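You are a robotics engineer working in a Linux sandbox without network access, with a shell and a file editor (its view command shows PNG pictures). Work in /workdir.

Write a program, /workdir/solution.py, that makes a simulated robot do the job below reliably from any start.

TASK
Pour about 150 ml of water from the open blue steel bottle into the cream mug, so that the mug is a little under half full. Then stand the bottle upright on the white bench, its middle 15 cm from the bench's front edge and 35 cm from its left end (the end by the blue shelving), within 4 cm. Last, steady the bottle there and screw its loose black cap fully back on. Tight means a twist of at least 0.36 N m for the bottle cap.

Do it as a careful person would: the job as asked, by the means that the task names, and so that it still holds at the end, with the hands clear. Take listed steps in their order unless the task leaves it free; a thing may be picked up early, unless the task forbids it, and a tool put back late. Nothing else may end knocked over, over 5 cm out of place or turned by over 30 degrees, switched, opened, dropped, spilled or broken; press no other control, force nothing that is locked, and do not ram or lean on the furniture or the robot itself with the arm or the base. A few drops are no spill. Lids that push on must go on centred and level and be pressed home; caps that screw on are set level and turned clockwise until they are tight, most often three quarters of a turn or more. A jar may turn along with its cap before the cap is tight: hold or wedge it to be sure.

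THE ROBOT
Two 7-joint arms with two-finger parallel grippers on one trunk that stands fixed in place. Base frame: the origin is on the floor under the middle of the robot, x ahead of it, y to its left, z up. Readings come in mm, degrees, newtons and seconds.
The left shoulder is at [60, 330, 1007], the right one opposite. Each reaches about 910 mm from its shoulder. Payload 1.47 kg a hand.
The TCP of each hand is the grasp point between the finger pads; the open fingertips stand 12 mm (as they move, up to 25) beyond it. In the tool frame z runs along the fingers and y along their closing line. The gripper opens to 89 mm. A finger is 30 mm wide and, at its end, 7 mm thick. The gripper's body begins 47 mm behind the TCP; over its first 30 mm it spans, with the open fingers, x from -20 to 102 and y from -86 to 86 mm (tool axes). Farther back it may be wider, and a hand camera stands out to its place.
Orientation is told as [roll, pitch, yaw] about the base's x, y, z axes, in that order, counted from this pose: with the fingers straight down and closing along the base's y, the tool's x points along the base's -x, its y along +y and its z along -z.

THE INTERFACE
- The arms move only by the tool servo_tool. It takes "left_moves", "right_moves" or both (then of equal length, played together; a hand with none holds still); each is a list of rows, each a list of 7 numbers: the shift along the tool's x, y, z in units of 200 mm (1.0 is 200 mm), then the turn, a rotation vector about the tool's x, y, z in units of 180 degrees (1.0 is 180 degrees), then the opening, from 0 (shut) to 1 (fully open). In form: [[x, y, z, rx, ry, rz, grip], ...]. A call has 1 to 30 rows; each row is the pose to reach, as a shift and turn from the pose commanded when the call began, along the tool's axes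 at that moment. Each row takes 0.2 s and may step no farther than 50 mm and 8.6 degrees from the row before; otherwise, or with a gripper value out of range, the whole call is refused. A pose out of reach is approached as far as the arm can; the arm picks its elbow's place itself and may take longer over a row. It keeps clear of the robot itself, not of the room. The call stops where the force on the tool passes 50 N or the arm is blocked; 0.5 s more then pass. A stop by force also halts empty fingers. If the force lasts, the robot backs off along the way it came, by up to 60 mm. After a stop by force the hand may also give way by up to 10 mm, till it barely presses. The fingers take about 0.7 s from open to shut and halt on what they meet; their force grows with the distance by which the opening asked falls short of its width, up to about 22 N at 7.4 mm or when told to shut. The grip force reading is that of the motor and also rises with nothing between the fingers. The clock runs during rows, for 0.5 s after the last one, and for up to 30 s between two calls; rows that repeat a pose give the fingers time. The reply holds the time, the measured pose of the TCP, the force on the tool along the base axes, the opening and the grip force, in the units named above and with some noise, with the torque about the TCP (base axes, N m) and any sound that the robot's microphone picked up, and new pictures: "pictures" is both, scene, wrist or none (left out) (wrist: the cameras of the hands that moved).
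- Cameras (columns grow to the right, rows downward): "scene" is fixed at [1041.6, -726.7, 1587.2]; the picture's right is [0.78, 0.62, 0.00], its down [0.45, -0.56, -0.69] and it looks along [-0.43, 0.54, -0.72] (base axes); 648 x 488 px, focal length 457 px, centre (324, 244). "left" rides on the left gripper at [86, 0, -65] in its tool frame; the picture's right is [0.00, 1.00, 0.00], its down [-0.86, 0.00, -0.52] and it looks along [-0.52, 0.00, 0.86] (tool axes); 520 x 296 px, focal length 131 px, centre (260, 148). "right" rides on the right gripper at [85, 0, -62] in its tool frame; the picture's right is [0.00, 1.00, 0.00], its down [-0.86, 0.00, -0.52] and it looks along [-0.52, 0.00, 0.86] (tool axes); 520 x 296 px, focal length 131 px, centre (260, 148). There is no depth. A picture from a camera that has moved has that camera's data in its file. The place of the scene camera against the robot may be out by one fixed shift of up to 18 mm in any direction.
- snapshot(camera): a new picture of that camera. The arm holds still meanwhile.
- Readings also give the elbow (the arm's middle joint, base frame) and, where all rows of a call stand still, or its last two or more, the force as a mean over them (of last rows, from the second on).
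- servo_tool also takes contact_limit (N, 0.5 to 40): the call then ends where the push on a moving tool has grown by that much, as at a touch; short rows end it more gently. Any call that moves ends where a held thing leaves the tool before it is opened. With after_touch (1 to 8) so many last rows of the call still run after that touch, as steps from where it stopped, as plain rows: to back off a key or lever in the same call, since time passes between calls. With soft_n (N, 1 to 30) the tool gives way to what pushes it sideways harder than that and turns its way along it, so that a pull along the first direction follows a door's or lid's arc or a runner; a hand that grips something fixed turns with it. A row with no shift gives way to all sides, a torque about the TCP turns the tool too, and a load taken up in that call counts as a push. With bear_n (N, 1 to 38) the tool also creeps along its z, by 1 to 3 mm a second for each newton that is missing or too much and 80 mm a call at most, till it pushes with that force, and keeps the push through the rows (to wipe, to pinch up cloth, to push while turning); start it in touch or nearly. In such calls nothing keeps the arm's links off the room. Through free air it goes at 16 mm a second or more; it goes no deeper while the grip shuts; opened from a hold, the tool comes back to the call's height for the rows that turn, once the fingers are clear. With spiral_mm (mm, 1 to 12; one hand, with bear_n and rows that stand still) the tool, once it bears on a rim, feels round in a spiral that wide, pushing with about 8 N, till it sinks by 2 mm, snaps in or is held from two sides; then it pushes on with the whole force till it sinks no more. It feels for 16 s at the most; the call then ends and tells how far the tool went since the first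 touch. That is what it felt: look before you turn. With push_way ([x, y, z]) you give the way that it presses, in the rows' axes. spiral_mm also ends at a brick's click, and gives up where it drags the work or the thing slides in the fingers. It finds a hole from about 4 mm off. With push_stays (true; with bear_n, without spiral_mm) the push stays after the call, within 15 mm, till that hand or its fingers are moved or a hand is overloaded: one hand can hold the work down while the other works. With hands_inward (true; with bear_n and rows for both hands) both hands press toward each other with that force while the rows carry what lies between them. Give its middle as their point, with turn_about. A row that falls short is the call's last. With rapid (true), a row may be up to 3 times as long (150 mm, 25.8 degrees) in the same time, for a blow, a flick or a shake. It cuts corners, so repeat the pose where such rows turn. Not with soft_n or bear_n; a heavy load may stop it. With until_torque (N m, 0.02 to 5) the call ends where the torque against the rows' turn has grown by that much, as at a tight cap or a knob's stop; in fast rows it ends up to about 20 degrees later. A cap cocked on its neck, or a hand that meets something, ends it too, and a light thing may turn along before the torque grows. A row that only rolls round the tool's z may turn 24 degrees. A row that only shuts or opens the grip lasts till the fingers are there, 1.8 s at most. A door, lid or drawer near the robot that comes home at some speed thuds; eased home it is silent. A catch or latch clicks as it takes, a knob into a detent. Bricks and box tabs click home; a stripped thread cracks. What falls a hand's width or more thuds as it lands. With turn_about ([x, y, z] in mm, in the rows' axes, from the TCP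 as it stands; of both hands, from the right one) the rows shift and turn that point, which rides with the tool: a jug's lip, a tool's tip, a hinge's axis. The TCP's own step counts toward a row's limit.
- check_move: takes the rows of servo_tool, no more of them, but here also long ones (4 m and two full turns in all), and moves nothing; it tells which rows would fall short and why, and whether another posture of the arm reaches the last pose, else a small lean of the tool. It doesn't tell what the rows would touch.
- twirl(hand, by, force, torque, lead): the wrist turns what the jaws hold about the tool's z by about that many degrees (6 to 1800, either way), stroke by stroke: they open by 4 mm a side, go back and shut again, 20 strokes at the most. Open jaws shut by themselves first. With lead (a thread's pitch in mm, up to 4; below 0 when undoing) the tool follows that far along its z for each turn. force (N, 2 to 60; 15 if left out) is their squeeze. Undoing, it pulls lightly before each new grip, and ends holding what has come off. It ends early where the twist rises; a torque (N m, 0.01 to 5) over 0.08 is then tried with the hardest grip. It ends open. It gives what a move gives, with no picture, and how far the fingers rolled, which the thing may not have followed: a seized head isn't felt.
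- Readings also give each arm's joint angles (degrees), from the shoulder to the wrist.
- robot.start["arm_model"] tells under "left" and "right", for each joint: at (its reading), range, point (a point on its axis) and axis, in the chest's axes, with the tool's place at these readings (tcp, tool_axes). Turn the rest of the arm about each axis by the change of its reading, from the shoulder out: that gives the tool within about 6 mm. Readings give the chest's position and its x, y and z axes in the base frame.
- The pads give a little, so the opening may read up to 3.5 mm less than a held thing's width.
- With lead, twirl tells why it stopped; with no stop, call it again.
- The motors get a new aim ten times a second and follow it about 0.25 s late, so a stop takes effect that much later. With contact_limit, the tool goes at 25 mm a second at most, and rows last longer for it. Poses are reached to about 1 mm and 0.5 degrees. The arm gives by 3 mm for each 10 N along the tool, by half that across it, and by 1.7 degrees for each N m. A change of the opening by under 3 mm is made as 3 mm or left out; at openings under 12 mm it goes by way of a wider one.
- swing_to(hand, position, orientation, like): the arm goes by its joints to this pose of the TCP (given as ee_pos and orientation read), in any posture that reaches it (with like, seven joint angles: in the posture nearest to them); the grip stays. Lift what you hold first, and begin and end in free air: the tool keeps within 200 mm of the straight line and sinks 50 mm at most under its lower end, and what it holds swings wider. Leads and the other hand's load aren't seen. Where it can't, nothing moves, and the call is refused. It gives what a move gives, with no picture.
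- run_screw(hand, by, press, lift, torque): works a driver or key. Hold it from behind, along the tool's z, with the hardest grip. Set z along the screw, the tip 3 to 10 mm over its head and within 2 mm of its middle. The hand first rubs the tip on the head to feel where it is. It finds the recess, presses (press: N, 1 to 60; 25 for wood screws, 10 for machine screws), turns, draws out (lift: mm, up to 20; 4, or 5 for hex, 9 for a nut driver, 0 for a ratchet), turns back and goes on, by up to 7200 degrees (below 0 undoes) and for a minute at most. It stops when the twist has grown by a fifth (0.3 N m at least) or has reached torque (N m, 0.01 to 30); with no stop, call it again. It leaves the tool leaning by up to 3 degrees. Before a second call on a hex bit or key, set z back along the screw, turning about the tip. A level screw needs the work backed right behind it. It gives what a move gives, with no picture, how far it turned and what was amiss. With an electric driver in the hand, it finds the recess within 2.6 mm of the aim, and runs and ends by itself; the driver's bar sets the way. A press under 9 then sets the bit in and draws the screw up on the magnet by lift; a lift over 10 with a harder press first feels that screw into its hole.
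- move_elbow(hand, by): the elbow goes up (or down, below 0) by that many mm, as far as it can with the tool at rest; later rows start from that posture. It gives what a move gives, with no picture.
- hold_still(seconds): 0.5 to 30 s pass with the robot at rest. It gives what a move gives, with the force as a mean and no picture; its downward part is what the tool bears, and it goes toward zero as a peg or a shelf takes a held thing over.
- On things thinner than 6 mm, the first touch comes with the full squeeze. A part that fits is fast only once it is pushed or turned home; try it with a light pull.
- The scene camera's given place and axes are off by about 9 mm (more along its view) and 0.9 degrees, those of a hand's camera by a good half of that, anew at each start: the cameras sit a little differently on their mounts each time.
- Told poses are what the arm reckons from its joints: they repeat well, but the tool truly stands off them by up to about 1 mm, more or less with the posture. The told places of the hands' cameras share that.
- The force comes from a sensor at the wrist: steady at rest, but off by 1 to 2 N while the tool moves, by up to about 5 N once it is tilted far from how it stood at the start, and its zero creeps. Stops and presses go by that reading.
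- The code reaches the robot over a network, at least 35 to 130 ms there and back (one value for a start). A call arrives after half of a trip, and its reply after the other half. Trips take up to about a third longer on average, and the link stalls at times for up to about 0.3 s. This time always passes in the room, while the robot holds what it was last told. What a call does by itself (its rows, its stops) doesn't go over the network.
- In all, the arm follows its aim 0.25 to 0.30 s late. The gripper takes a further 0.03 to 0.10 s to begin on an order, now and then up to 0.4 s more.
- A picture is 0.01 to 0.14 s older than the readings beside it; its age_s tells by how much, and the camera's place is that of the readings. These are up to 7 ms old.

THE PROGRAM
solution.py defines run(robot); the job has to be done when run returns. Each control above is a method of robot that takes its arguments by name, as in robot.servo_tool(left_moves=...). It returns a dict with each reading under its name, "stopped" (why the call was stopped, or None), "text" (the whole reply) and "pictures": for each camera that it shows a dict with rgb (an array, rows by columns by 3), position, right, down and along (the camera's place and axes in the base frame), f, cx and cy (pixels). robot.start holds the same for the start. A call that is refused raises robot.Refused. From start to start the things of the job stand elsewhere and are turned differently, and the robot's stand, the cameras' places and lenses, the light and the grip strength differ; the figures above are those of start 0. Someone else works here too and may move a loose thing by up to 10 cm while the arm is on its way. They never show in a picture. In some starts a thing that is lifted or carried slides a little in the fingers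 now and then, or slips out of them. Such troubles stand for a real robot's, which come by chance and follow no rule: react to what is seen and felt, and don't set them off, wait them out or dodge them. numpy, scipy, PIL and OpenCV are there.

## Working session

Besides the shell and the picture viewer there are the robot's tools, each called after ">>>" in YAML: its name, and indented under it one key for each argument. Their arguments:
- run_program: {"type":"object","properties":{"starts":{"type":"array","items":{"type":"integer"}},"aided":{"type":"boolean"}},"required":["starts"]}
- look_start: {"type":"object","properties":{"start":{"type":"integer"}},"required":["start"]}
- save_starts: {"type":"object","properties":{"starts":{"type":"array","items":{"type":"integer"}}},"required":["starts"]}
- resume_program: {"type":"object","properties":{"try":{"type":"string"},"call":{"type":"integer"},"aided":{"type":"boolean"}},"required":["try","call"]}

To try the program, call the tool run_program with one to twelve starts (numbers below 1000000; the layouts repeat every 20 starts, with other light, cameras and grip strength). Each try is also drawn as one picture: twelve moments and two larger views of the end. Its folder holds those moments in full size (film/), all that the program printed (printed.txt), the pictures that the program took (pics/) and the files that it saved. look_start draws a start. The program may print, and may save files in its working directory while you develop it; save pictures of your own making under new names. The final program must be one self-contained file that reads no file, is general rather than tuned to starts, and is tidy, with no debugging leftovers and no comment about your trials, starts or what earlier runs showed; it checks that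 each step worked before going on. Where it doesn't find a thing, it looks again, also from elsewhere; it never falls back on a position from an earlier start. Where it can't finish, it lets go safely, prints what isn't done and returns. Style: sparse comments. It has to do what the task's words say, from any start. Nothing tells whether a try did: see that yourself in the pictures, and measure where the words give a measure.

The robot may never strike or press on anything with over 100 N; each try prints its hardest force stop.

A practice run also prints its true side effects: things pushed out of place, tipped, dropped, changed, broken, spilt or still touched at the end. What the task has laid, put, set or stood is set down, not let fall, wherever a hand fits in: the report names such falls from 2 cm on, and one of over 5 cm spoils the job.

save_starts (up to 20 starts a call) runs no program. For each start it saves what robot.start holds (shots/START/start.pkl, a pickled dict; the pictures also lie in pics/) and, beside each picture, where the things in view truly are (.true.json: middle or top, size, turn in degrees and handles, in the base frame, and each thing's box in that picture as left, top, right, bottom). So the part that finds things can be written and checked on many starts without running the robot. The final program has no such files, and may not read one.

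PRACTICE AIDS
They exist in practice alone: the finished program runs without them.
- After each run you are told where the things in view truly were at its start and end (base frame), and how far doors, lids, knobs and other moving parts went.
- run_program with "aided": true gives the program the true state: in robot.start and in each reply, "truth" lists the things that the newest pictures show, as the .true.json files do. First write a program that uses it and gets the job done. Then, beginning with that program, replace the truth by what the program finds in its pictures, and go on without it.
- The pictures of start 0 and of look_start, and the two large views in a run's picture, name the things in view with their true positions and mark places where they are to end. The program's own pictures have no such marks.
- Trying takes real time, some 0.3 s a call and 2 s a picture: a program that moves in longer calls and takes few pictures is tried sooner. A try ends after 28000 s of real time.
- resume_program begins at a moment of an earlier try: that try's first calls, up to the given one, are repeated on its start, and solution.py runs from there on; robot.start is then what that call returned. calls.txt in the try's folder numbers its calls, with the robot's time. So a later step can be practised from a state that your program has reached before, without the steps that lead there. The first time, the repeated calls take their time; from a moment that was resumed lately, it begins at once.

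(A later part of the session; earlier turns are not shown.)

```bash
cd /workdir/src; cat a_geom.py b_plan.py
```

```text
"""Pour 150 ml from the bottle into the mug, stand the bottle on its spot and screw its cap on.

Lengths are in mm, angles in degrees, volumes in ml, positions in the robot's base frame.
"""
import contextlib
import copy
import itertools
import math
import warnings

import cv2
import numpy as np
from scipy.ndimage import gaussian_filter1d, minimum_filter1d
from scipy.optimize import least_squares
from scipy.spatial.transform import Rotation

POUR_ML = 150.0
SPOT = (150.0, 350.0)           # from the bench's front edge and from its left end
TWIST = 0.58                    # N m at the wrist; well over what counts as tight
BENCH_Z = 760.0
BOTTLE_R, BOTTLE_H, LIP_R = 38.0, 213.0, 18.5
MUG_R, MUG_H, HANDLE_R = 39.0, 95.0, 78.0
MUG_INNER_R, MUG_FLOOR = 36.0, 7.5
CAP_R, CAP_H = 23.0, 18.0
FULL_GAP = 89.0
CLEAR_Z, HOVER_Z = BENCH_Z + 265, BENCH_Z + 340
CAP_ROOM = 116.0                # a hand gets down to the cap only so far from the bottle
CARRY_LOW, CARRY_HIGH = 35.0, 130.0

HANDS = ("left", "right")
X, Y, UP = np.eye(3)
FINGERS_DOWN = np.diag([-1.0, 1.0, -1.0])


class Setback(Exception):
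    """A step did not work out."""


class NoWay(Setback):
    """No safe motion was found."""


class Moved(Setback):
    """A thing was seen at a new place, so the way to it has to be planned again."""


# ---------------------------------------------------------------- geometry

def rotvec(v):
    return Rotation.from_rotvec(v).as_matrix()


def logrot(R):
    return Rotation.from_matrix(R).as_rotvec()


def turn(axis, deg):
    return rotvec(np.radians(deg)[..., None] * axis)


def unit(v):
    return v / np.linalg.norm(v, axis=-1, keepdims=True)


def apply(R, v):
    return (R @ np.asarray(v, float)[..., None])[..., 0]


def heading(deg):
    return apply(turn(UP, deg), X)


def bearing(v):
    return np.degrees(np.arctan2(v[..., 1], v[..., 0]))


def wrap(deg):
    return (deg + 180.0) % 360.0 - 180.0


def at_height(p, z):
    p = np.array(p, float)
    p[..., 2] = z
    return p


def apart(a, b):
    return float(np.hypot(a[0] - b[0], a[1] - b[1]))


def ring(radius, z, count):
    return radius * heading(np.arange(count) * 360.0 / count) + z * UP


def from_rpy(rpy):
    return Rotation.from_euler("xyz", rpy, degrees=True).as_matrix() @ FINGERS_DOWN


def to_rpy(R):
    with warnings.catch_warnings():
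        warnings.simplefilter("ignore")
        return Rotation.from_matrix(R @ FINGERS_DOWN).as_euler("xyz", degrees=True).tolist()


def tool_axes(yaw, dip=90.0):
    """Fingers pointing along the heading yaw and dip degrees below the level."""
    return turn(UP, yaw) @ turn(Y, dip - 90.0) @ FINGERS_DOWN


class Kinematics:
    """One arm's joints; works on many postures at once."""

    def __init__(self, model, chest):
        self.at = np.array(model["at"], float)
        self.axis = unit(np.array(model["axis"], float))
        self.point = np.array(model["point"], float) + chest
        self.low, self.high = np.array(model["range"], float).T
        self.tcp = np.array(model["tcp"], float) + chest
        self.axes = Rotation.from_matrix(np.array(model["tool_axes"], float).T).as_matrix()
        self.cross = np.cross(np.eye(3), self.axis[:, None])

    def forward(self, q):
        d = np.radians(q - self.at)[..., None, None]
        steps = np.eye(3) + np.sin(d) * self.cross + (1 - np.cos(d)) * (self.cross @ self.cross)
        R, t = np.eye(3), np.zeros((len(q), 3))
        joints, axes = np.empty((2, len(q), 7, 3))
        for i in range(7):
            joints[:, i] = R @ self.point[i] + t
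            axes[:, i] = R @ self.axis[i]
            R = R @ steps[:, i]
            t = joints[:, i] - R @ self.point[i]
        return R @ self.tcp + t, R @ self.axes, joints, axes

    def solve(self, q, p, R, rounds):
        """Least joint motion toward the poses, as the robot does it; also what is left to go."""
        for i in range(rounds + 1):
            tp, tR, joints, axes = self.forward(q)
            error = np.c_[(p - tp) / 300, logrot(R @ tR.swapaxes(1, 2))]
            size = np.linalg.norm(error, axis=1)
            if i == rounds:
                return q, size * 300
            J = np.concatenate([np.cross(axes, tp[:, None] - joints) / 300, axes], axis=2)
            error *= np.minimum(1, 0.5 / (size + 1e-9))[:, None]
            gram = J.swapaxes(1, 2) @ J + 1e-3 * np.eye(6)
            q = q + np.degrees(J @ np.linalg.solve(gram, error[..., None]))[..., 0]

    def links(self, q):
        """The tool's pose, and balls (x, y, z, radius) that cover the arm: upper arm, elbow, wrist and the rest."""
        p, R, joints, axes = self.forward(q)
        shoulder, elbow, wrist, back = joints[:, 1], joints[:, 3], joints[:, 5], joints[:, 6]
        along = unit(p - back)
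        forearm = axes[:, 4] * np.sum((elbow - wrist) * axes[:, 4], axis=1)[:, None]
        balls = [((shoulder + elbow) / 2, 70), (elbow, 72), (wrist, 60), (back - 95 * along, 56),
                 (back - 45 * along, 50), (back + 5 * along, 44)]
        balls += [(wrist + share * forearm, 58) for share in (0.2, 0.4, 0.6, 0.8)]
        return p, R, np.stack([np.c_[c, np.full(len(q), r)] for c, r in balls], axis=1)


def hand_balls(gap):
    """Balls that cover the gripper and its camera, in the tool frame; the fingers come first."""
    tip = 12 + 0.25 * (FULL_GAP - gap)
    sides = [(8, gap / 2 + 4, tip - 8, 8), (-8, gap / 2 + 4, tip - 8, 8), (0, gap / 2 + 7, -14, 16),
             (0, gap / 2 + 14, -38, 18), (0, gap / 4 + 43, -62, 22), (0, 30, -95, 38)]
    middle = [(86, 0, -65, 19), (62, 0, -85, 24), (70, 0, -110, 24), (-52, 0, -95, 26), (0, 0, -125, 44)]
    return np.array([(x, s * y, z, r) for x, y, z, r in sides for s in (1, -1)] + middle, float)


def carried(balls, p, R):
    centres = balls[:, :3] @ R.swapaxes(-1, -2) + p[..., None, :]
    return np.concatenate([centres, np.broadcast_to(balls[:, 3:], centres.shape[:-1] + (1,))], axis=-1)


class Bench:
    """The bench's frame: u runs in from the front edge, v along it from the left end."""

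    def __init__(self, corner, yaw):
        self.corner, self.yaw = at_height(corner, BENCH_Z), yaw
        self.u, self.v = heading(yaw), heading(yaw - 90.0)

    def point(self, u, v):
        return self.corner + np.multiply.outer(u, self.u) + np.multiply.outer(v, self.v)

    def coords(self, p):
        return (p - self.corner) @ self.u, (p - self.corner) @ self.v


class Room:
    """What a motion must keep clear of. Behind the bench's free front strip, clutter is assumed."""
    CLUTTER = ((255, 150, 40), (360, 0, 70), (285, 660, 160), (500, 0, 450), (0, 1280, 300))
    ROBOT = (((60, 330), 65, 300), ((60, -330), 65, 300), ((-40, 0), 45, 900))

    def __init__(self, bench, posts, balls):
        self.bench, self.posts, self.balls = bench, [*posts, *self.ROBOT], balls

    def gaps(self, balls, covered=0.0):
        """How far each ball is from its nearest obstacle, with the whole bench covered up to a height."""
        c, radius = balls[..., :3], balls[..., 3]
        x, y, z = c[..., 0], c[..., 1], c[..., 2] - BENCH_Z

        def gap(*beyond):
            return np.sqrt(sum(np.maximum(b, 0) ** 2 for b in beyond))

        gaps = [gap(x - 165, np.abs(y) - 455, z + 15), gap(x + 250)]
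        gaps += [gap(np.hypot(x - p[0], y - p[1]) - r, z - height) for p, r, height in self.posts]
        if self.bench is None:
            gaps.append(gap(z - BOTTLE_H))
        else:
            u, v = self.bench.coords(c)
            gaps += [gap(-u, -v, z - covered), gap(v + 330)]
            gaps += [gap(u0 - u, v0 - v, z - height) for u0, v0, height in self.CLUTTER]
        others = c @ (-2 * self.balls[:, :3].T) + np.sum(self.balls[:, :3] ** 2, axis=1)
        others = np.sqrt((others + np.sum(c * c, axis=-1, keepdims=True)).clip(0)) - self.balls[:, 3]
        return np.minimum(np.min(gaps, axis=0), others.min(axis=-1)) - radius


def posts_of(name, p):
    """A thing as upright cylinders: place, radius, height."""
    shapes = {"bottle": ((BOTTLE_R, 175), (22, BOTTLE_H + 6)), "cap": ((CAP_R, CAP_H),),
              "mug": ((MUG_R, MUG_H), (HANDLE_R, MUG_H - 10))}
    return [(p, r, height) for r, height in shapes[name]]


# ---------------------------------------------------------------- planning

def shortfall(value, good, least):
    """A cost that is 0 from good on, grows to 1 at least and is endless below that."""
    return np.where(value < least, np.inf, np.clip((good - value) / (good - least), 0, 1) ** 2)


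class Routes:
    """Many possible motions of one arm, played through together, each with its cost, choices and named poses."""

    def __init__(self, kin, q, cost=None, notes=None):
        self.kin, self.q = kin, np.atleast_2d(q)
        self.cost = np.zeros(len(self.q)) if cost is None else cost
        self.notes = notes or {}

    def __getitem__(self, key):
        return self.notes[key]

    def pose(self, name):
        return self[name + " place"], self[name + " axes"]

    def pick(self, index):
        return Routes(self.kin, self.q[index], self.cost[index], {k: v[index] for k, v in self.notes.items()})

    def best(self, count=None):
        order = np.argsort(self.cost)[:count]
        order = order[np.isfinite(self.cost[order])]
        if not len(order):
            raise NoWay("there is no safe way for the arm")
        return self.pick(order)

    def choice(self):
        """The cheapest route alone."""
        routes = self.best(1)
        routes.cost, routes.notes = routes.cost[0], {k: v[0] for k, v in routes.notes.items()}
        return routes

    def branch(self, **options):
        combos = np.array(list(itertools.product(*options.values())), float)
        routes = self.pick(np.repeat(np.arange(len(self.q)), len(combos)))
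        routes.notes.update(zip(options, np.tile(combos, (len(self.q), 1)).T))
        return routes

    def mark(self, name, p, R):
        count = len(self.q)
        self.notes[name + " place"] = np.broadcast_to(p, (count, 3))
        self.notes[name + " axes"] = np.broadcast_to(R, (count, 3, 3))

    def strain(self, q, room, load):
        p, R, links = self.kin.links(q)
        margin = np.minimum(q - self.kin.low, self.kin.high - q).min(axis=1)
        span = np.linalg.norm(links[:, 2, :3] - self.kin.point[1], axis=1)
        folded = np.linalg.norm(p - 60 * R[..., 2] - links[:, 0, :3], axis=1)
        return (shortfall(margin, 25, 4) + shortfall(650 - span, 25, 2) + shortfall(folded, 240, 180)
                + shortfall(room.gaps(links[:, 1:]).min(axis=1), 40, 8)
                + shortfall(room.gaps(carried(load, p, R)).min(axis=1), 18, 1))

    def move(self, name, p, R, room, load, steps):
        """A straight move of the tool."""
        self.mark(name, p, R)
        p0, R0, _, _ = self.kin.forward(self.q)
        spin = logrot(R @ R0.swapaxes(1, 2))
        shares = np.arange(1, steps + 1) / steps
        return self.follow([(p0 + s * (p - p0), rotvec(s * spin) @ R0) for s in shares], room, load)

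    def follow(self, poses, room, load):
        worst = np.zeros(len(self.q))
        for p, R in poses:
            q, missed = self.kin.solve(self.q, p, R, 3)
            jump = np.abs(q - self.q).max(axis=1)
            cost = self.strain(q, room, load) + shortfall(50 - jump, 25, 0) + np.where(missed > 2, np.inf, 0)
            self.q, worst = q, np.maximum(worst, cost)
            self.cost = self.cost + jump / 1000
        self.cost = self.cost + worst
        return self.best()

    def enter(self, p, R, room, load):
        """A swing by the joints to the pose, into each kind of posture that reaches it."""
        self.mark("entry", p, R)
        routes = self.branch(upper=(-50, 0, 50), fore=(-150, -90, -30, 0, 30, 90, 150))
        p, R = routes.pose("entry")
        kin, start = self.kin, routes.q
        aim = bearing(p - 200 * R[..., 2] - kin.point[0]) * np.sign(kin.axis[0, 2])
        seed = np.zeros_like(start) + (0, 15, 0, 75, 0, 55, 0)
        seed[:, 0], seed[:, 2], seed[:, 4] = aim - 0.7 * routes["upper"], routes["upper"], routes["fore"]
        seed = np.where(((routes["upper"] == 0) & (routes["fore"] == 0))[:, None], start, seed)
        _, tR, _, axes = kin.forward(seed)
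        roll = np.sum(np.cross(tR[..., 1], R[..., 1]) * axes[:, 6], axis=1)
        seed[:, 6] += np.degrees(np.arctan2(roll, np.sum(tR[..., 1] * R[..., 1], axis=1)))
        q, missed = kin.solve(seed, p, R, 16)
        routes.q = routes.notes["posture"] = wrap(q)
        routes.cost = routes.cost + np.where(missed > 1, np.inf, routes.strain(routes.q, room, load))
        _, lean, twist, _, _, wrist, _ = routes.q.T
        routes.cost += shortfall(82 - np.abs(lean), 24, 0) + shortfall(180 - np.abs(twist), 100, 0)
        routes.cost += shortfall(wrist + 15, 30, 0)
        routes.notes["start"] = start
        routes = routes.best()
        start, sweep = routes["start"], routes.q - routes["start"]
        free = []
        for share in np.arange(10) / 10:
            tp, tR, links = kin.links(start + share * sweep)
            free.append(room.gaps(np.concatenate([links[:, 1:], carried(load, tp, tR)], axis=1), BOTTLE_H))
        least = np.minimum(20, free[0] - 5)
        routes.cost += shortfall(np.min(free, axis=0), least + 45, least).max(axis=1) + np.abs(sweep).max(axis=1) / 600
        return routes.best()


class Hold:
    """How the bottle sits in a hand that grips it from the side, camera up: its foot in the tool frame."""
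    FRAME = np.column_stack([-UP, Y, X])

    def __init__(self, foot):
        self.foot = np.array(foot, float)
        body = [(0, 0, z, r) for z, r in ((40, 38), (70, 38), (100, 38), (140, 38), (170, 30), (200, 23))]
        body = np.vstack([np.c_[ring(BOTTLE_R - 8, 8, 10), np.full(10, 9.0)], body])
        self.balls = np.vstack([hand_balls(2 * BOTTLE_R), carried(body, self.foot, self.FRAME)])

    def upright(self, place, yaw):
        """The tool's pose that has the bottle upright with its foot at place."""
        R = tool_axes(yaw + 180.0, 180.0)
        return place - apply(R, self.foot), R

    def pouring(self, side):
        """Tilts and tool poses of a roll about the fingers' axis, for yaw 0 and a mug at the origin.

        The lip comes to just short of the mug's middle, as low as hand and bottle allow.
        """
        rolls = np.arange(0.0, 125.0)
        R = self.upright(np.zeros(3), 0.0)[1] @ turn(UP, side * rolls)
        axis = R[..., 0]
        tilts = np.degrees(np.arccos(np.clip(axis[:, 2], -1, 1)))
        toward = unit(at_height(np.vstack([axis[1:2], axis[1:]]), 0))
        downhill = toward * axis[:, 2:] - UP * np.sin(np.radians(tilts))[:, None]
        lip = R @ self.foot + BOTTLE_H * axis + LIP_R * downhill
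        p = -np.interp(tilts, (0, 50), (120, 12))[:, None] * toward - lip + (MUG_H + 25) * UP
        balls = carried(self.balls, p, R)
        rise = (CARRY_LOW + balls[..., 3] - balls[..., 2]).max(axis=1).clip(0)
        for _, radius, height in posts_of("mug", None):
            beside = np.maximum(np.hypot(balls[..., 0], balls[..., 1]) - radius, 0)
            reach = (balls[..., 3] + 15) ** 2 - beside ** 2
            need = np.where(reach > 0, height + np.sqrt(reach.clip(0)) - balls[..., 2], 0)
            rise = np.maximum(rise, need.max(axis=1))
        z = (p[:, 2] + rise - 2.0 * np.abs(rolls[:, None] - rolls)).max(axis=1)
        return tilts, at_height(p, z), R
```

```bash
cd /workdir/src; cat c_arm.py d_water.py
```

```text
# ---------------------------------------------------------------- the arms

class Link:
    """The robot, and its newest readings."""

    def __init__(self, robot):
        self.robot, self.last = robot, robot.start

    def call(self, name, **arguments):
        try:
            reply = getattr(self.robot, name)(**arguments)
        except self.robot.Refused as refusal:
            raise Setback(f"{name} was refused: {refusal}") from None
        self.last = {**self.last, **reply}
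        return reply


class Arm:
    def __init__(self, link, hand):
        self.link, self.hand, self.opening, self.holds = link, hand, 1.0, None
        start = link.robot.start
        self.kin = Kinematics(start["arm_model"][hand], np.array(start["chest position"], float))
        self.shoulder = self.kin.point[0]
        self.home = self.shoulder + (300, 120 * np.sign(self.shoulder[1]), 170)
        self.ahead = float(bearing(self.p - self.shoulder))

    def reading(self, name):
        return np.array(self.link.last[f"{self.hand}_{name}"], float)

    @property
    def p(self):
        return self.reading("ee_pos")

    @property
    def R(self):
        return from_rpy(self.reading("orientation"))

    @property
    def gap(self):
        return float(self.reading("finger_gap"))

    @property
    def low(self):
        return self.p[2] < HOVER_Z - 20

    @property
    def level(self):
        return abs(self.R[2, 2]) < 0.5

    def feels(self, radius):
        return abs(self.gap - 2 * radius + 1.5) < 4

    def routes(self):
        return Routes(self.kin, self.reading("joint angles"))

    def balls(self, q=None):
        p, R, links = self.kin.links((self.reading("joint angles") if q is None else q)[None])
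        return np.vstack([links[0], carried(hand_balls(self.gap), p[0], R[0])])

    def servo(self, poses, **options):
        p0, R0 = self.p, self.R
        rows = [[*(R0.T @ (p - p0) / 200).tolist(), *(logrot(R0.T @ R) / np.pi).tolist(), self.opening]
                for p, R in poses]
        return self.link.call("servo_tool", **{self.hand + "_moves": rows}, **options)

    def follow(self, poses, **options):
        for first in range(0, len(poses), 30):
            stopped = self.servo(poses[first:first + 30], **options)["stopped"]
            if stopped:
                raise Setback(f"the {self.hand} arm was stopped: {stopped}")
        p, R = poses[-1]
        if np.linalg.norm(self.p - p) > 8 or np.linalg.norm(logrot(R.T @ self.R)) > 0.07:
            raise Setback(f"the {self.hand} arm fell short")

    def line(self, p, R, mm, deg):
        """Rows along a straight way that start and end gently."""
        p0, R0 = self.p, self.R
        spin = logrot(R0.T @ R)
        count = math.ceil(1.3 * max(np.linalg.norm(p - p0) / mm, np.degrees(np.linalg.norm(spin)) / deg, 0.1))
        t = np.arange(1, count + 1) / count
        return [(p0 + s * (p - p0), R0 @ rotvec(s * spin)) for s in t - 0.3 * np.sin(2 * np.pi * t) / (2 * np.pi)]

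    def move(self, p, R=None, mm=30.0, deg=6.0):
        self.follow(self.line(p, self.R if R is None else R, mm, deg))

    def ease(self, p, R=None):
        """A slow move close to things, which an unexpected touch ends."""
        self.follow(self.line(p, self.R if R is None else R, 8, 2), contact_limit=6)

    def touch(self, p, limit):
        """Go toward p till something is met; tells whether it was."""
        p0, R = self.p, self.R
        count = int(np.clip(np.linalg.norm(p - p0) / 2, 1, 30))
        poses = [(p0 + (p - p0) * (i + 1) / count, R) for i in range(count)]
        return bool(self.servo(poses, contact_limit=limit)["stopped"])

    def rise(self):
        """Up over all that stands on the bench; fingers that point down get that high only near the shoulder."""
        p, inward = self.p, 0.0
        if not self.level:
            self.servo(self.line(at_height(p, max(p[2], CLEAR_Z)), self.R, 30, 6))
            inward = max(1 - 480 / apart(p, self.shoulder), 0)
        self.move(at_height(p + inward * (self.shoulder - p), HOVER_Z))

    def grip(self, opening):
        self.opening = opening
        self.servo([(self.p, self.R)] * 2)

    def swing(self, posture):
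        """To a posture along the straight way in the joints, in short swings; a refused stage is left out."""
        start = self.reading("joint angles")
        count = math.ceil((np.abs(posture - start).max() - 4) / 40)
        for stage in range(1, count + 1):
            q = start + (posture - start) * stage / count
            p, R, _, _ = self.kin.forward(q[None])
            try:
                reply = self.link.call("swing_to", hand=self.hand, position=p[0].tolist(),
                                       orientation=to_rpy(R[0]), like=q.tolist())
            except Setback:
                if stage == count:
                    raise
                continue
            if reply["stopped"]:
                raise Setback(f"the {self.hand} arm was stopped: {reply['stopped']}")
            note("   swung", round(np.abs(self.reading("joint angles") - q).max()), round(np.linalg.norm(self.reading("elbow") - self.kin.links(q[None])[2][0, 1, :3])), stage, count, q.round().tolist(), self.reading("joint angles").round().tolist())

    def weigh(self, seconds=0.5):
        """The downward load on the tool in N, with the sensor's offset."""
        return -self.link.call("hold_still", seconds=seconds)[self.hand + "_mean force"][2]


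# ---------------------------------------------------------------- the water

class Water:
    """How much is in the mug, from weighing the bottle and from the flow that its shape allows at each tilt.

    Each hypothesis is a first fill and a flow factor. The force sensor's zero creeps, jumps a
    little with each move and depends on the tilt; a Kalman filter follows that under every hypothesis.
    """
    EMPTY_N, N_PER_ML = 1.53, 0.00981
    FLOW = 4.0                   # ml/s for each mm of head over the lip
    CREEP, JUMP, SLOPE, BEND, NOISE = 0.015, 0.16, 0.02, 0.0003, 0.02
    HEADS = np.arange(0.0, 36.0)

    def __init__(self, weight, time, before):
        fill, factor = np.meshgrid(np.arange(-150.0, 151.0, 2.0), np.linspace(-0.5, 0.5, 7))
        self.score = -0.5 * ((fill / 40) ** 2 + (factor / 0.2) ** 2).ravel()
        self.fill = (fill.ravel() + (weight - self.EMPTY_N) / self.N_PER_ML).clip(0)
        self.rate = self.FLOW * np.exp(factor.ravel())
        self.level, self.time, self.extra = self.fill.copy(), time, before
        self.offsets = np.zeros((len(self.fill), 4))
        self.offsets[:, 0] = -self.N_PER_ML * self.level
        self.cov = np.diag([10.0, self.JUMP, self.SLOPE, self.BEND]) ** 2

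    @classmethod
    def holds(cls, tilt, heads):
        """The volume in the bottle when the water stands so many mm over its lip."""
        z = np.arange(4.0, BOTTLE_H, 2.0)
        radius = np.interp(z, (150, 188), (BOTTLE_R, LIP_R))
        s, c = math.sin(math.radians(tilt)), math.cos(math.radians(tilt))
        x = np.clip((np.asarray(heads)[..., None] - LIP_R * s + (BOTTLE_H - z) * c) / s / radius, -1, 1)
        return np.sum(radius ** 2 * (np.pi / 2 + np.arcsin(x) + x * np.sqrt(1 - x * x)), axis=-1) / 500

    def flow(self, tilt):
        return self.rate * np.interp(self.level, self.holds(tilt, self.HEADS), self.HEADS)

    def run(self, until, tilt, to_tilt=None):
        """Let the water run up to a time, at a steady or evenly changing tilt."""
        span = max(until - self.time, 0.0)
        count = max(1, math.ceil(span / 0.1))
        for share in (np.arange(count) + 0.5) / count:
            now = tilt if to_tilt is None else tilt + share * (to_tilt - tilt)
            self.level = (self.level - self.flow(max(now, 5.0)) * span / count).clip(0)
        self.time += span
        self.cov[0, 0] += self.CREEP ** 2 * span

    def moved(self):
        self.offsets[:, 1] = self.cov[1] = self.cov[:, 1] = 0
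        self.cov[1, 1] = self.JUMP ** 2

    def weighed(self, load, tilt):
        terms = np.array([1, 1, tilt - 75, (tilt - 75) ** 2])
        miss = load - self.N_PER_ML * self.level - self.offsets @ terms
        spread = terms @ self.cov @ terms + self.NOISE ** 2
        gain = self.cov @ terms / spread
        self.score -= 5 * np.log1p(miss ** 2 / spread / 9)
        self.offsets += miss[:, None] * gain
        self.cov -= np.outer(gain, gain) * spread

    def gauged(self, volumes):
        """Take in what was seen in the mug; the weighings only decide between sights that disagree."""
        seen = [volume for volume in volumes if volume is not None and abs(volume - self.poured) < 45]
        if seen and self.poured > 40:
            volume = np.median([*seen, self.poured])
            self.score -= 0.5 * ((self.extra + self.fill - self.level - volume) / 3) ** 2
            self.extra += volume - self.poured

    def mean(self, values):
        return float(np.average(values, weights=np.exp(self.score - self.score.max())))

    @property
    def poured(self):
        return self.extra + self.mean(self.fill - self.level)

    def tilt_for(self, flow, caution):
        """The tilt that gives this flow, should there be caution deviations more water than thought."""
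        level = self.mean(self.level)
        level += caution * math.sqrt(self.mean((self.level - level) ** 2))
        head = flow / self.mean(self.rate)
        tilts = np.arange(116.0, 40.0, -2.0)
        return float(np.interp(level, [self.holds(t, head) for t in tilts], tilts))
```

```bash
cd /workdir/src; sed -n 1,350p f_job.py
```

```text
# ---------------------------------------------------------------- the ways of the job

POUR_HOLD, STEADY_HOLD = Hold((-118, 0, 0)), Hold((-92, 0, 0))
STAND_OFF = 85.0
CAP_GRIP_Z, CAP_OPENING = 26.5, 0.75            # the TCP over the cap's lower edge; the fingers round the cap
OPEN_HAND, CAP_FINGERS = hand_balls(FULL_GAP), hand_balls(CAP_OPENING * FULL_GAP)
CAP_HAND = np.vstack([CAP_FINGERS, np.c_[ring(CAP_R - 8, 17, 6), np.full(6, 9.0)]])


def at_cap(place, R):
    """The TCP that has the pads on a cap's sides and the fingertips just off the bench."""
    return place + (CAP_GRIP_Z - 20 + 15 * np.abs(R[..., 2, :1])) * UP - 20 * R[..., 2]


class Ways:
    """Plans for one arm, among the things as they stand. With alone, the other arm is taken to be out of the way."""

    def __init__(self, sight, arm, other, alone=False):
        self.arm, self.other, self.bench, self.places = arm, other, sight.bench, sight.places
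        self.balls = other.balls()[:1] if alone else other.balls()

    def room(self, *without):
        posts = [post for name, p in self.places.items() if name not in without for post in posts_of(name, p)]
        return Room(self.bench, posts, self.balls)

    def home(self):
        routes = self.arm.routes().branch(yaw=range(0, 360, 45))
        return routes.enter(self.arm.home, tool_axes(routes["yaw"]), self.room(), OPEN_HAND)

    def tour(self, out):
        """Poses for pictures from several sides and heights, out along a heading from the shoulder."""
        centre = at_height(self.arm.shoulder + 470 * heading(out), HOVER_Z)
        stops = [((-20, 0, 60), 110, 100), ((30, 60, 0), 140, 125), ((30, -50, 50), 180, 135),
                 ((-10, -60, -10), 215, 105), ((20, 50, 20), 250, 115)]
        routes, room, poses = self.arm.routes(), self.room(), []
        for shift, yaw, dip in stops:
            pose = centre + turn(UP, out) @ shift, tool_axes(out + yaw, dip)
            with contextlib.suppress(NoWay):
                if poses:
                    routes = routes.best().move("stop", *pose, room, OPEN_HAND, 4)
                else:
                    routes = routes.enter(*pose, room, OPEN_HAND)
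                poses.append(pose)
        return routes, poses

    def to_bottle(self, hold, backs=(STAND_OFF,), tops=(HOVER_Z,)):
        """Down from one of the heights, at one of the distances from the bottle, and in along the fingers."""
        bottle, room = self.places["bottle"], self.room()
        grasps = bearing(bottle - self.arm.shoulder) + np.arange(-120, 121, 15)
        routes = self.arm.routes().branch(grasp=grasps, back=backs, top=tops)
        routes.cost += (routes["back"] - STAND_OFF) / 1000
        p, R = hold.upright(bottle, routes["grasp"])
        routes = routes.enter(at_height(p - routes["back"][:, None] * R[..., 2], routes["top"]), R, room, OPEN_HAND)
        p, R = routes.pose("entry")
        routes = routes.move("before", at_height(p, BENCH_Z - hold.foot[0]), R, room, OPEN_HAND, 5)
        return routes.move("grasp", *hold.upright(bottle, routes["grasp"]), self.room("bottle"), OPEN_HAND, 5).best(60)

    def off_bottle(self, routes):
        room, (p, R, _, _) = self.room("bottle"), routes.kin.forward(routes.q)
        routes = routes.move("away", p - STAND_OFF * R[..., 2], R, room, OPEN_HAND, 2)
        p, R = routes.pose("away")
        return routes.move("up", at_height(p, HOVER_Z), R, room, OPEN_HAND, 4)

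    def carry(self, routes, name, place, yaw, hold, steps):
        """The bottle up to one of two heights and across at that height, if possible low and over the bench."""
        room = self.room("bottle")
        routes.notes.update({name + " to": np.broadcast_to(place, (len(routes.q), 3)), name + " yaw": yaw})
        routes = routes.branch(height=(CARRY_LOW, CARRY_HIGH))
        inside = np.min(self.bench.coords(routes[name + " to"]), axis=0)
        routes.cost += 0.4 * (routes["height"] > CARRY_LOW) + 0.5 * ramp(inside, 45, 10)
        p, R, _, _ = routes.kin.forward(routes.q)
        foot = at_height(p + R @ hold.foot, BENCH_Z + routes["height"])
        routes = routes.move(name + " lift", *hold.upright(foot, bearing(R[..., 2])), room, hold.balls, 1)
        foot = at_height(routes[name + " to"], BENCH_Z + routes["height"])
        return routes.move(name, *hold.upright(foot, routes[name + " yaw"]), room, hold.balls, steps)

    def to_mug(self, routes, hold):
        room, mug = self.room("bottle"), self.places["mug"]
        routes = routes.branch(side=(-1, 1), swivel=np.arange(-90, 91, 22.5))
        routes.notes["yaw"] = bearing(routes.kin.forward(routes.q)[1][..., 2]) + routes["swivel"]
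        _, places, axes = (np.array(both) for both in zip(hold.pouring(-1), hold.pouring(1)))

        def pose(routes, roll):
            side, about = (routes["side"] > 0).astype(int), turn(UP, routes["yaw"])
            return mug + apply(about, places[side, roll]), about @ axes[side, roll]

        p, R = pose(routes, 0)
        routes = self.carry(routes, "beside", p + R @ hold.foot, routes["yaw"], hold, 7).best(400)
        routes = routes.move("ready", *pose(routes, 0), room, hold.balls, 1)
        routes.notes["upright"] = routes.q
        routes = routes.follow([pose(routes, roll) for roll in range(10, 101, 10)], room, hold.balls).best(40)
        routes.q = routes["upright"]
        return routes

    def to_stand(self, routes, hold, place):
        routes = routes.branch(stand=bearing(place - self.arm.shoulder) + np.arange(-90, 91, 15))
        routes = self.carry(routes, "over", place, routes["stand"], hold, 9).best(80)
        routes = routes.move("down", *hold.upright(place, routes["stand"]), self.room("bottle"), OPEN_HAND, 1)
        return self.off_bottle(routes)

    def to_cap(self, places, dips=(90,)):
        """Down to the cap at the first place in reach, with the fingers as upright as may be, and up again."""
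        room, shoulder = self.room("cap"), self.arm.shoulder
        routes = self.arm.routes().branch(yaw=np.arange(-180, 180, 20), dip=dips, which=range(len(places)))
        routes.cost += routes["which"] + np.abs(routes["dip"] - 90) / 15
        R = tool_axes(routes["yaw"], routes["dip"])
        p = at_cap(np.array(places)[routes["which"].astype(int)], R)
        routes.mark("cap", p, R)
        if not self.arm.holds:
            routes = routes.enter(at_height(p + 0.25 * (shoulder - p), HOVER_Z), R, room, CAP_HAND)
        routes = routes.branch(short=(0, 0.06, 0.12))
        routes.cost += 2 * routes["short"]
        p, R = routes.pose("cap")
        routes = routes.move("above", at_height(p + routes["short"][:, None] * (shoulder - p), CLEAR_Z), R,
                             room, CAP_HAND, 14 if self.arm.holds else 3)
        routes.notes["aloft"] = routes.q
        for name, height in (("over", 105), ("near", 15)):
            p, R = routes.pose("cap")
            routes = routes.move(name, p + height * UP, R, room, CAP_FINGERS, 3)
        routes.q = routes["aloft"]
        return routes.best(40)

    def to_offer(self):
        """The held cap to between the arms, with the fingers pointing at the other arm."""
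        routes = self.arm.routes().branch(roll=range(0, 360, 30), swivel=(-20, 0, 20), dip=(0, 25))
        routes.cost += np.abs(routes["swivel"]) / 100 + routes["dip"] / 50
        middle = at_height(self.bench.point(80, self.bench.coords(np.zeros(3))[1]), HOVER_Z)
        across = bearing(self.other.shoulder - self.arm.shoulder)
        R = tool_axes(across + routes["swivel"], routes["dip"]) @ turn(UP, routes["roll"])
        routes = routes.move("offer", middle, R, self.room(), CAP_HAND, 8)
        p, R = routes.pose("offer")
        return routes.move("back", p - 90 * R[..., 2], R, self.room(), CAP_HAND, 2)

    def to_offered(self, middle, R):
        """In along the fingers to the middle of the cap in the other hand."""
        room, routes = self.room(), self.arm.routes().branch(roll=(-90, 90))
        routes = routes.enter(middle - 110 * R[:, 2], R @ turn(UP, routes["roll"]), room, CAP_HAND)
        p = middle - (CAP_GRIP_Z - CAP_H / 2) * R[:, 2]
        return routes.move("meeting", p, routes.pose("entry")[1], room, CAP_FINGERS, 3)

    def to_neck(self, routes):
        neck = self.places["bottle"] + BOTTLE_H * UP
        routes = routes.branch(swivel=np.arange(-120, 121, 20))
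        routes.notes["yaw"] = bearing(-routes.kin.forward(routes.q)[1][..., 0]) + routes["swivel"]
        R = tool_axes(routes["yaw"])
        routes = routes.move("look", neck - R @ (50, 0, CAP_GRIP_Z + 20), R, self.room("cap"), CAP_HAND, 8)
        routes.notes["waiting"], R = routes.q, tool_axes(routes["yaw"])
        routes = routes.move("neck", neck + (CAP_GRIP_Z - 10) * UP, R, self.room("cap", "bottle"), CAP_HAND, 2)
        routes.cost += 0.3 * shortfall(175 - np.abs(routes.q[:, 6]), 110, 0)
        return routes

    def to_steady(self, *postures):
        """To a low grip on the bottle, under the other arm in these postures, and off again once that has gone."""
        crowded = copy.copy(self)
        crowded.balls = np.vstack([self.other.balls(q) for q in postures])
        tops = (HOVER_Z, BENCH_Z + 210, BENCH_Z + 120)
        return self.off_bottle(crowded.to_bottle(STEADY_HOLD, (STAND_OFF, 170, 240), tops))


# ---------------------------------------------------------------- pouring

class Pour:
    """Tips the held bottle over the mug and weighs out the water."""

    def __init__(self, arm, plan, weight, before):
        self.arm, self.side, self.about = arm, plan["side"], turn(UP, plan["yaw"])
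        self.water = Water(weight, self.time, before)
        self.tilts = self.places = self.axes = None

    @property
    def time(self):
        return self.arm.link.last["time"] - 0.25

    @property
    def tilt(self):
        return math.degrees(math.acos(min(self.arm.R[2, 0], 1.0)))

    def aim(self, hold, mug):
        self.tilts, places, axes = hold.pouring(self.side)
        self.places, self.axes = mug + places @ self.about.T, self.about @ axes

    def pose(self, tilt):
        at = np.interp(tilt, self.tilts, np.arange(len(self.tilts)))
        i = min(int(at), len(self.tilts) - 2)
        return (self.places[i] + (at - i) * (self.places[i + 1] - self.places[i]),
                self.axes[i] @ turn(UP, self.side * (at - i)))

    def tip_to(self, tilt, pace=4.0):
        start = self.tilt
        steps = np.linspace(start, tilt, math.ceil(abs(tilt - start) / pace + 1e-6) + 1)[1:]
        try:
            self.arm.follow([self.pose(step) for step in steps])
        finally:
            self.water.run(self.time - 0.2 * len(steps), start)
            self.water.run(self.time, start, self.tilt)
            self.water.moved()
            note("POUR move", self.time, start, self.tilt, len(steps))

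    def weigh(self):
        load = self.arm.weigh()
        self.water.run(self.time, self.tilt)
        self.water.weighed(load, self.tilt)
        note("POUR weigh", self.time, self.tilt, load, self.water.poured)

    def weigh_at(self, tilts):
        for tilt in tilts:
            self.tip_to(tilt, 3.0)
            self.weigh()

    def stream(self, wanted):
        """Keep up a thin stream till what is missing will run out while the bottle tips back."""
        water, settled = self.water, True
        for _ in range(60):
            flow, missing = water.mean(water.flow(self.tilt)), wanted - water.poured
            if missing < max(1.4 * flow, 5) or self.tilt > 112:
                return
            step = water.tilt_for(np.clip(missing / 2.5, 8, 14), 1) - self.tilt
            tip = flow < 2 or (settled and step > 0.9)
            if tip:
                self.tip_to(self.tilt + np.clip(step, 0.9, 3.5))
            settled = not tip
            self.weigh()

    def look(self, locate, tilt):
        """Aim afresh; returns the volume seen in the mug."""
        self.tip_to(tilt)
        hold, mug, view = locate()
        self.aim(hold, mug)
        return water_in_mug(view, mug)

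    def measure_out(self, locate):
        """Most of the water, a look at its level, and the rest. Weighings before and after are at the same tilt."""
        water, seen = self.water, [self.look(locate, 40)]
        for wanted in (POUR_ML - 25, POUR_ML, POUR_ML, POUR_ML):
            if water.poured < wanted - 7:
                rest = max(water.tilt_for(0, 3) - 4, 60)
                self.weigh_at(rest + np.array([-20, -10]))
                seen.append(self.look(locate, min(rest - 5, 66)))
                water.gauged(seen)
                self.weigh_at(rest + np.array([0, -1, 0, -1]))
                self.stream(wanted)
                self.tip_to(rest - 1)
                self.weigh_at(rest + np.array([0, -1, 0, -1]))
                seen = [self.look(locate, tilt) for tilt in (56, 44)]
                note("   gauged", water.poured, np.array(seen, float), rest)
                water.gauged(seen)


# ---------------------------------------------------------------- the job

class Job:
    def __init__(self, robot):
        self.link = Link(robot)
        self.arms = [Arm(self.link, hand) for hand in HANDS]
        self.sight = Sight(self.link, self.arms)
        self.hold = self.weight = self.cap_foot = self.cap_dip = None
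        self.poured, self.filled, self.capped, self.oriented = 0.0, False, False, False

    @property
    def places(self):
        return self.sight.places

    @property
    def spot(self):
        return self.sight.bench.point(*SPOT)

    @property
    def standing(self):
        return "bottle" in self.places and apart(self.places["bottle"], self.spot) < 30

    def crowds_cap(self, place):
        return "cap" in self.places and apart(self.places["cap"], place) < CAP_ROOM

    def other(self, arm):
        return self.arms[arm is self.arms[0]]

    def holding(self, name):
        return next((arm for arm in self.arms if arm.holds == name), None)

    def ways(self, arm, alone=False):
        return Ways(self.sight, arm, self.other(arm), alone)

    def choose_arm(self, plan_of):
        """The arm with the cheaper plan, and that plan once the other arm is parked."""
        costs = {}
        for arm in self.arms:
            with contextlib.suppress(NoWay):
                costs[arm] = plan_of(self.ways(arm, alone=True)).cost
        note("   costs", [(arm.hand, round(float(cost), 2)) for arm, cost in costs.items()])
        if not costs:
            raise NoWay("neither arm has a safe way")
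        arm = min(costs, key=costs.get)
        self.park(self.other(arm))
        return arm, plan_of(self.ways(arm))

    def free_place(self, name, near):
        """The nearest place on the bench's front strip where a thing stands clear; the cap also keeps off the spot."""
        feet = self.sight.bench.point(*np.meshgrid(np.arange(60, SPOT[0] + 1, 5), np.arange(80, 1100, 5))).reshape(-1, 3)
        others = [p for other, p in self.places.items() if other != name]
        for p in others + [self.spot] * (name == "cap"):
            feet = feet[np.linalg.norm(feet - p, axis=1) > CAP_ROOM + (14 if name == "cap" else 6)]
        return feet[np.linalg.norm(feet - near, axis=1).argmin()]

    # ---- empty hands

    def go(self, arm, plan):
        arm.swing(plan["posture"])
        arm.move(*plan.pose("entry"))

    def park(self, arm):
        if apart(arm.p, arm.home) > 20:
            self.go(arm, self.ways(arm).home().choice())

    def let_go(self, arm):
        """Open the fingers and draw them off the bottle, or back from the cap."""
        arm.holds = None
        arm.grip(1.0 if arm.level else CAP_OPENING)
        if arm.level and "bottle" in self.places:
            ahead = (self.places["bottle"] - arm.p) @ arm.R[:, 2]
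            arm.move(arm.p - np.clip(STAND_OFF - ahead, 0, STAND_OFF) * arm.R[:, 2], mm=15)

    def withdraw(self, arm):
        if arm.low:
            self.let_go(arm)
            arm.rise()

    def survey(self):
        names, views = ["bottle", "mug"] + ["cap"] * (not self.capped), []
        for offset in (0, 30, -30):
            for arm in self.arms:
                self.park(self.other(arm))
                if arm.opening < 1:
                    arm.grip(1.0)
                views.append(self.sight.look(arm.hand))
                routes, poses = self.ways(arm).tour(arm.ahead + offset)
                note("tour", arm.hand, len(poses))
                if poses:
                    arm.swing(routes.choice()["posture"])
                for pose in poses:
                    arm.move(*pose, mm=38, deg=6.5)
                    views.append(self.sight.look(arm.hand))
            missing = self.sight.take_in(views, names)
            if not missing:
                break
        if missing not in ([], ["cap"]):
            raise Setback(f"the {missing[0]} was not found")
        self.oriented = True
        self.sight.watch()
```

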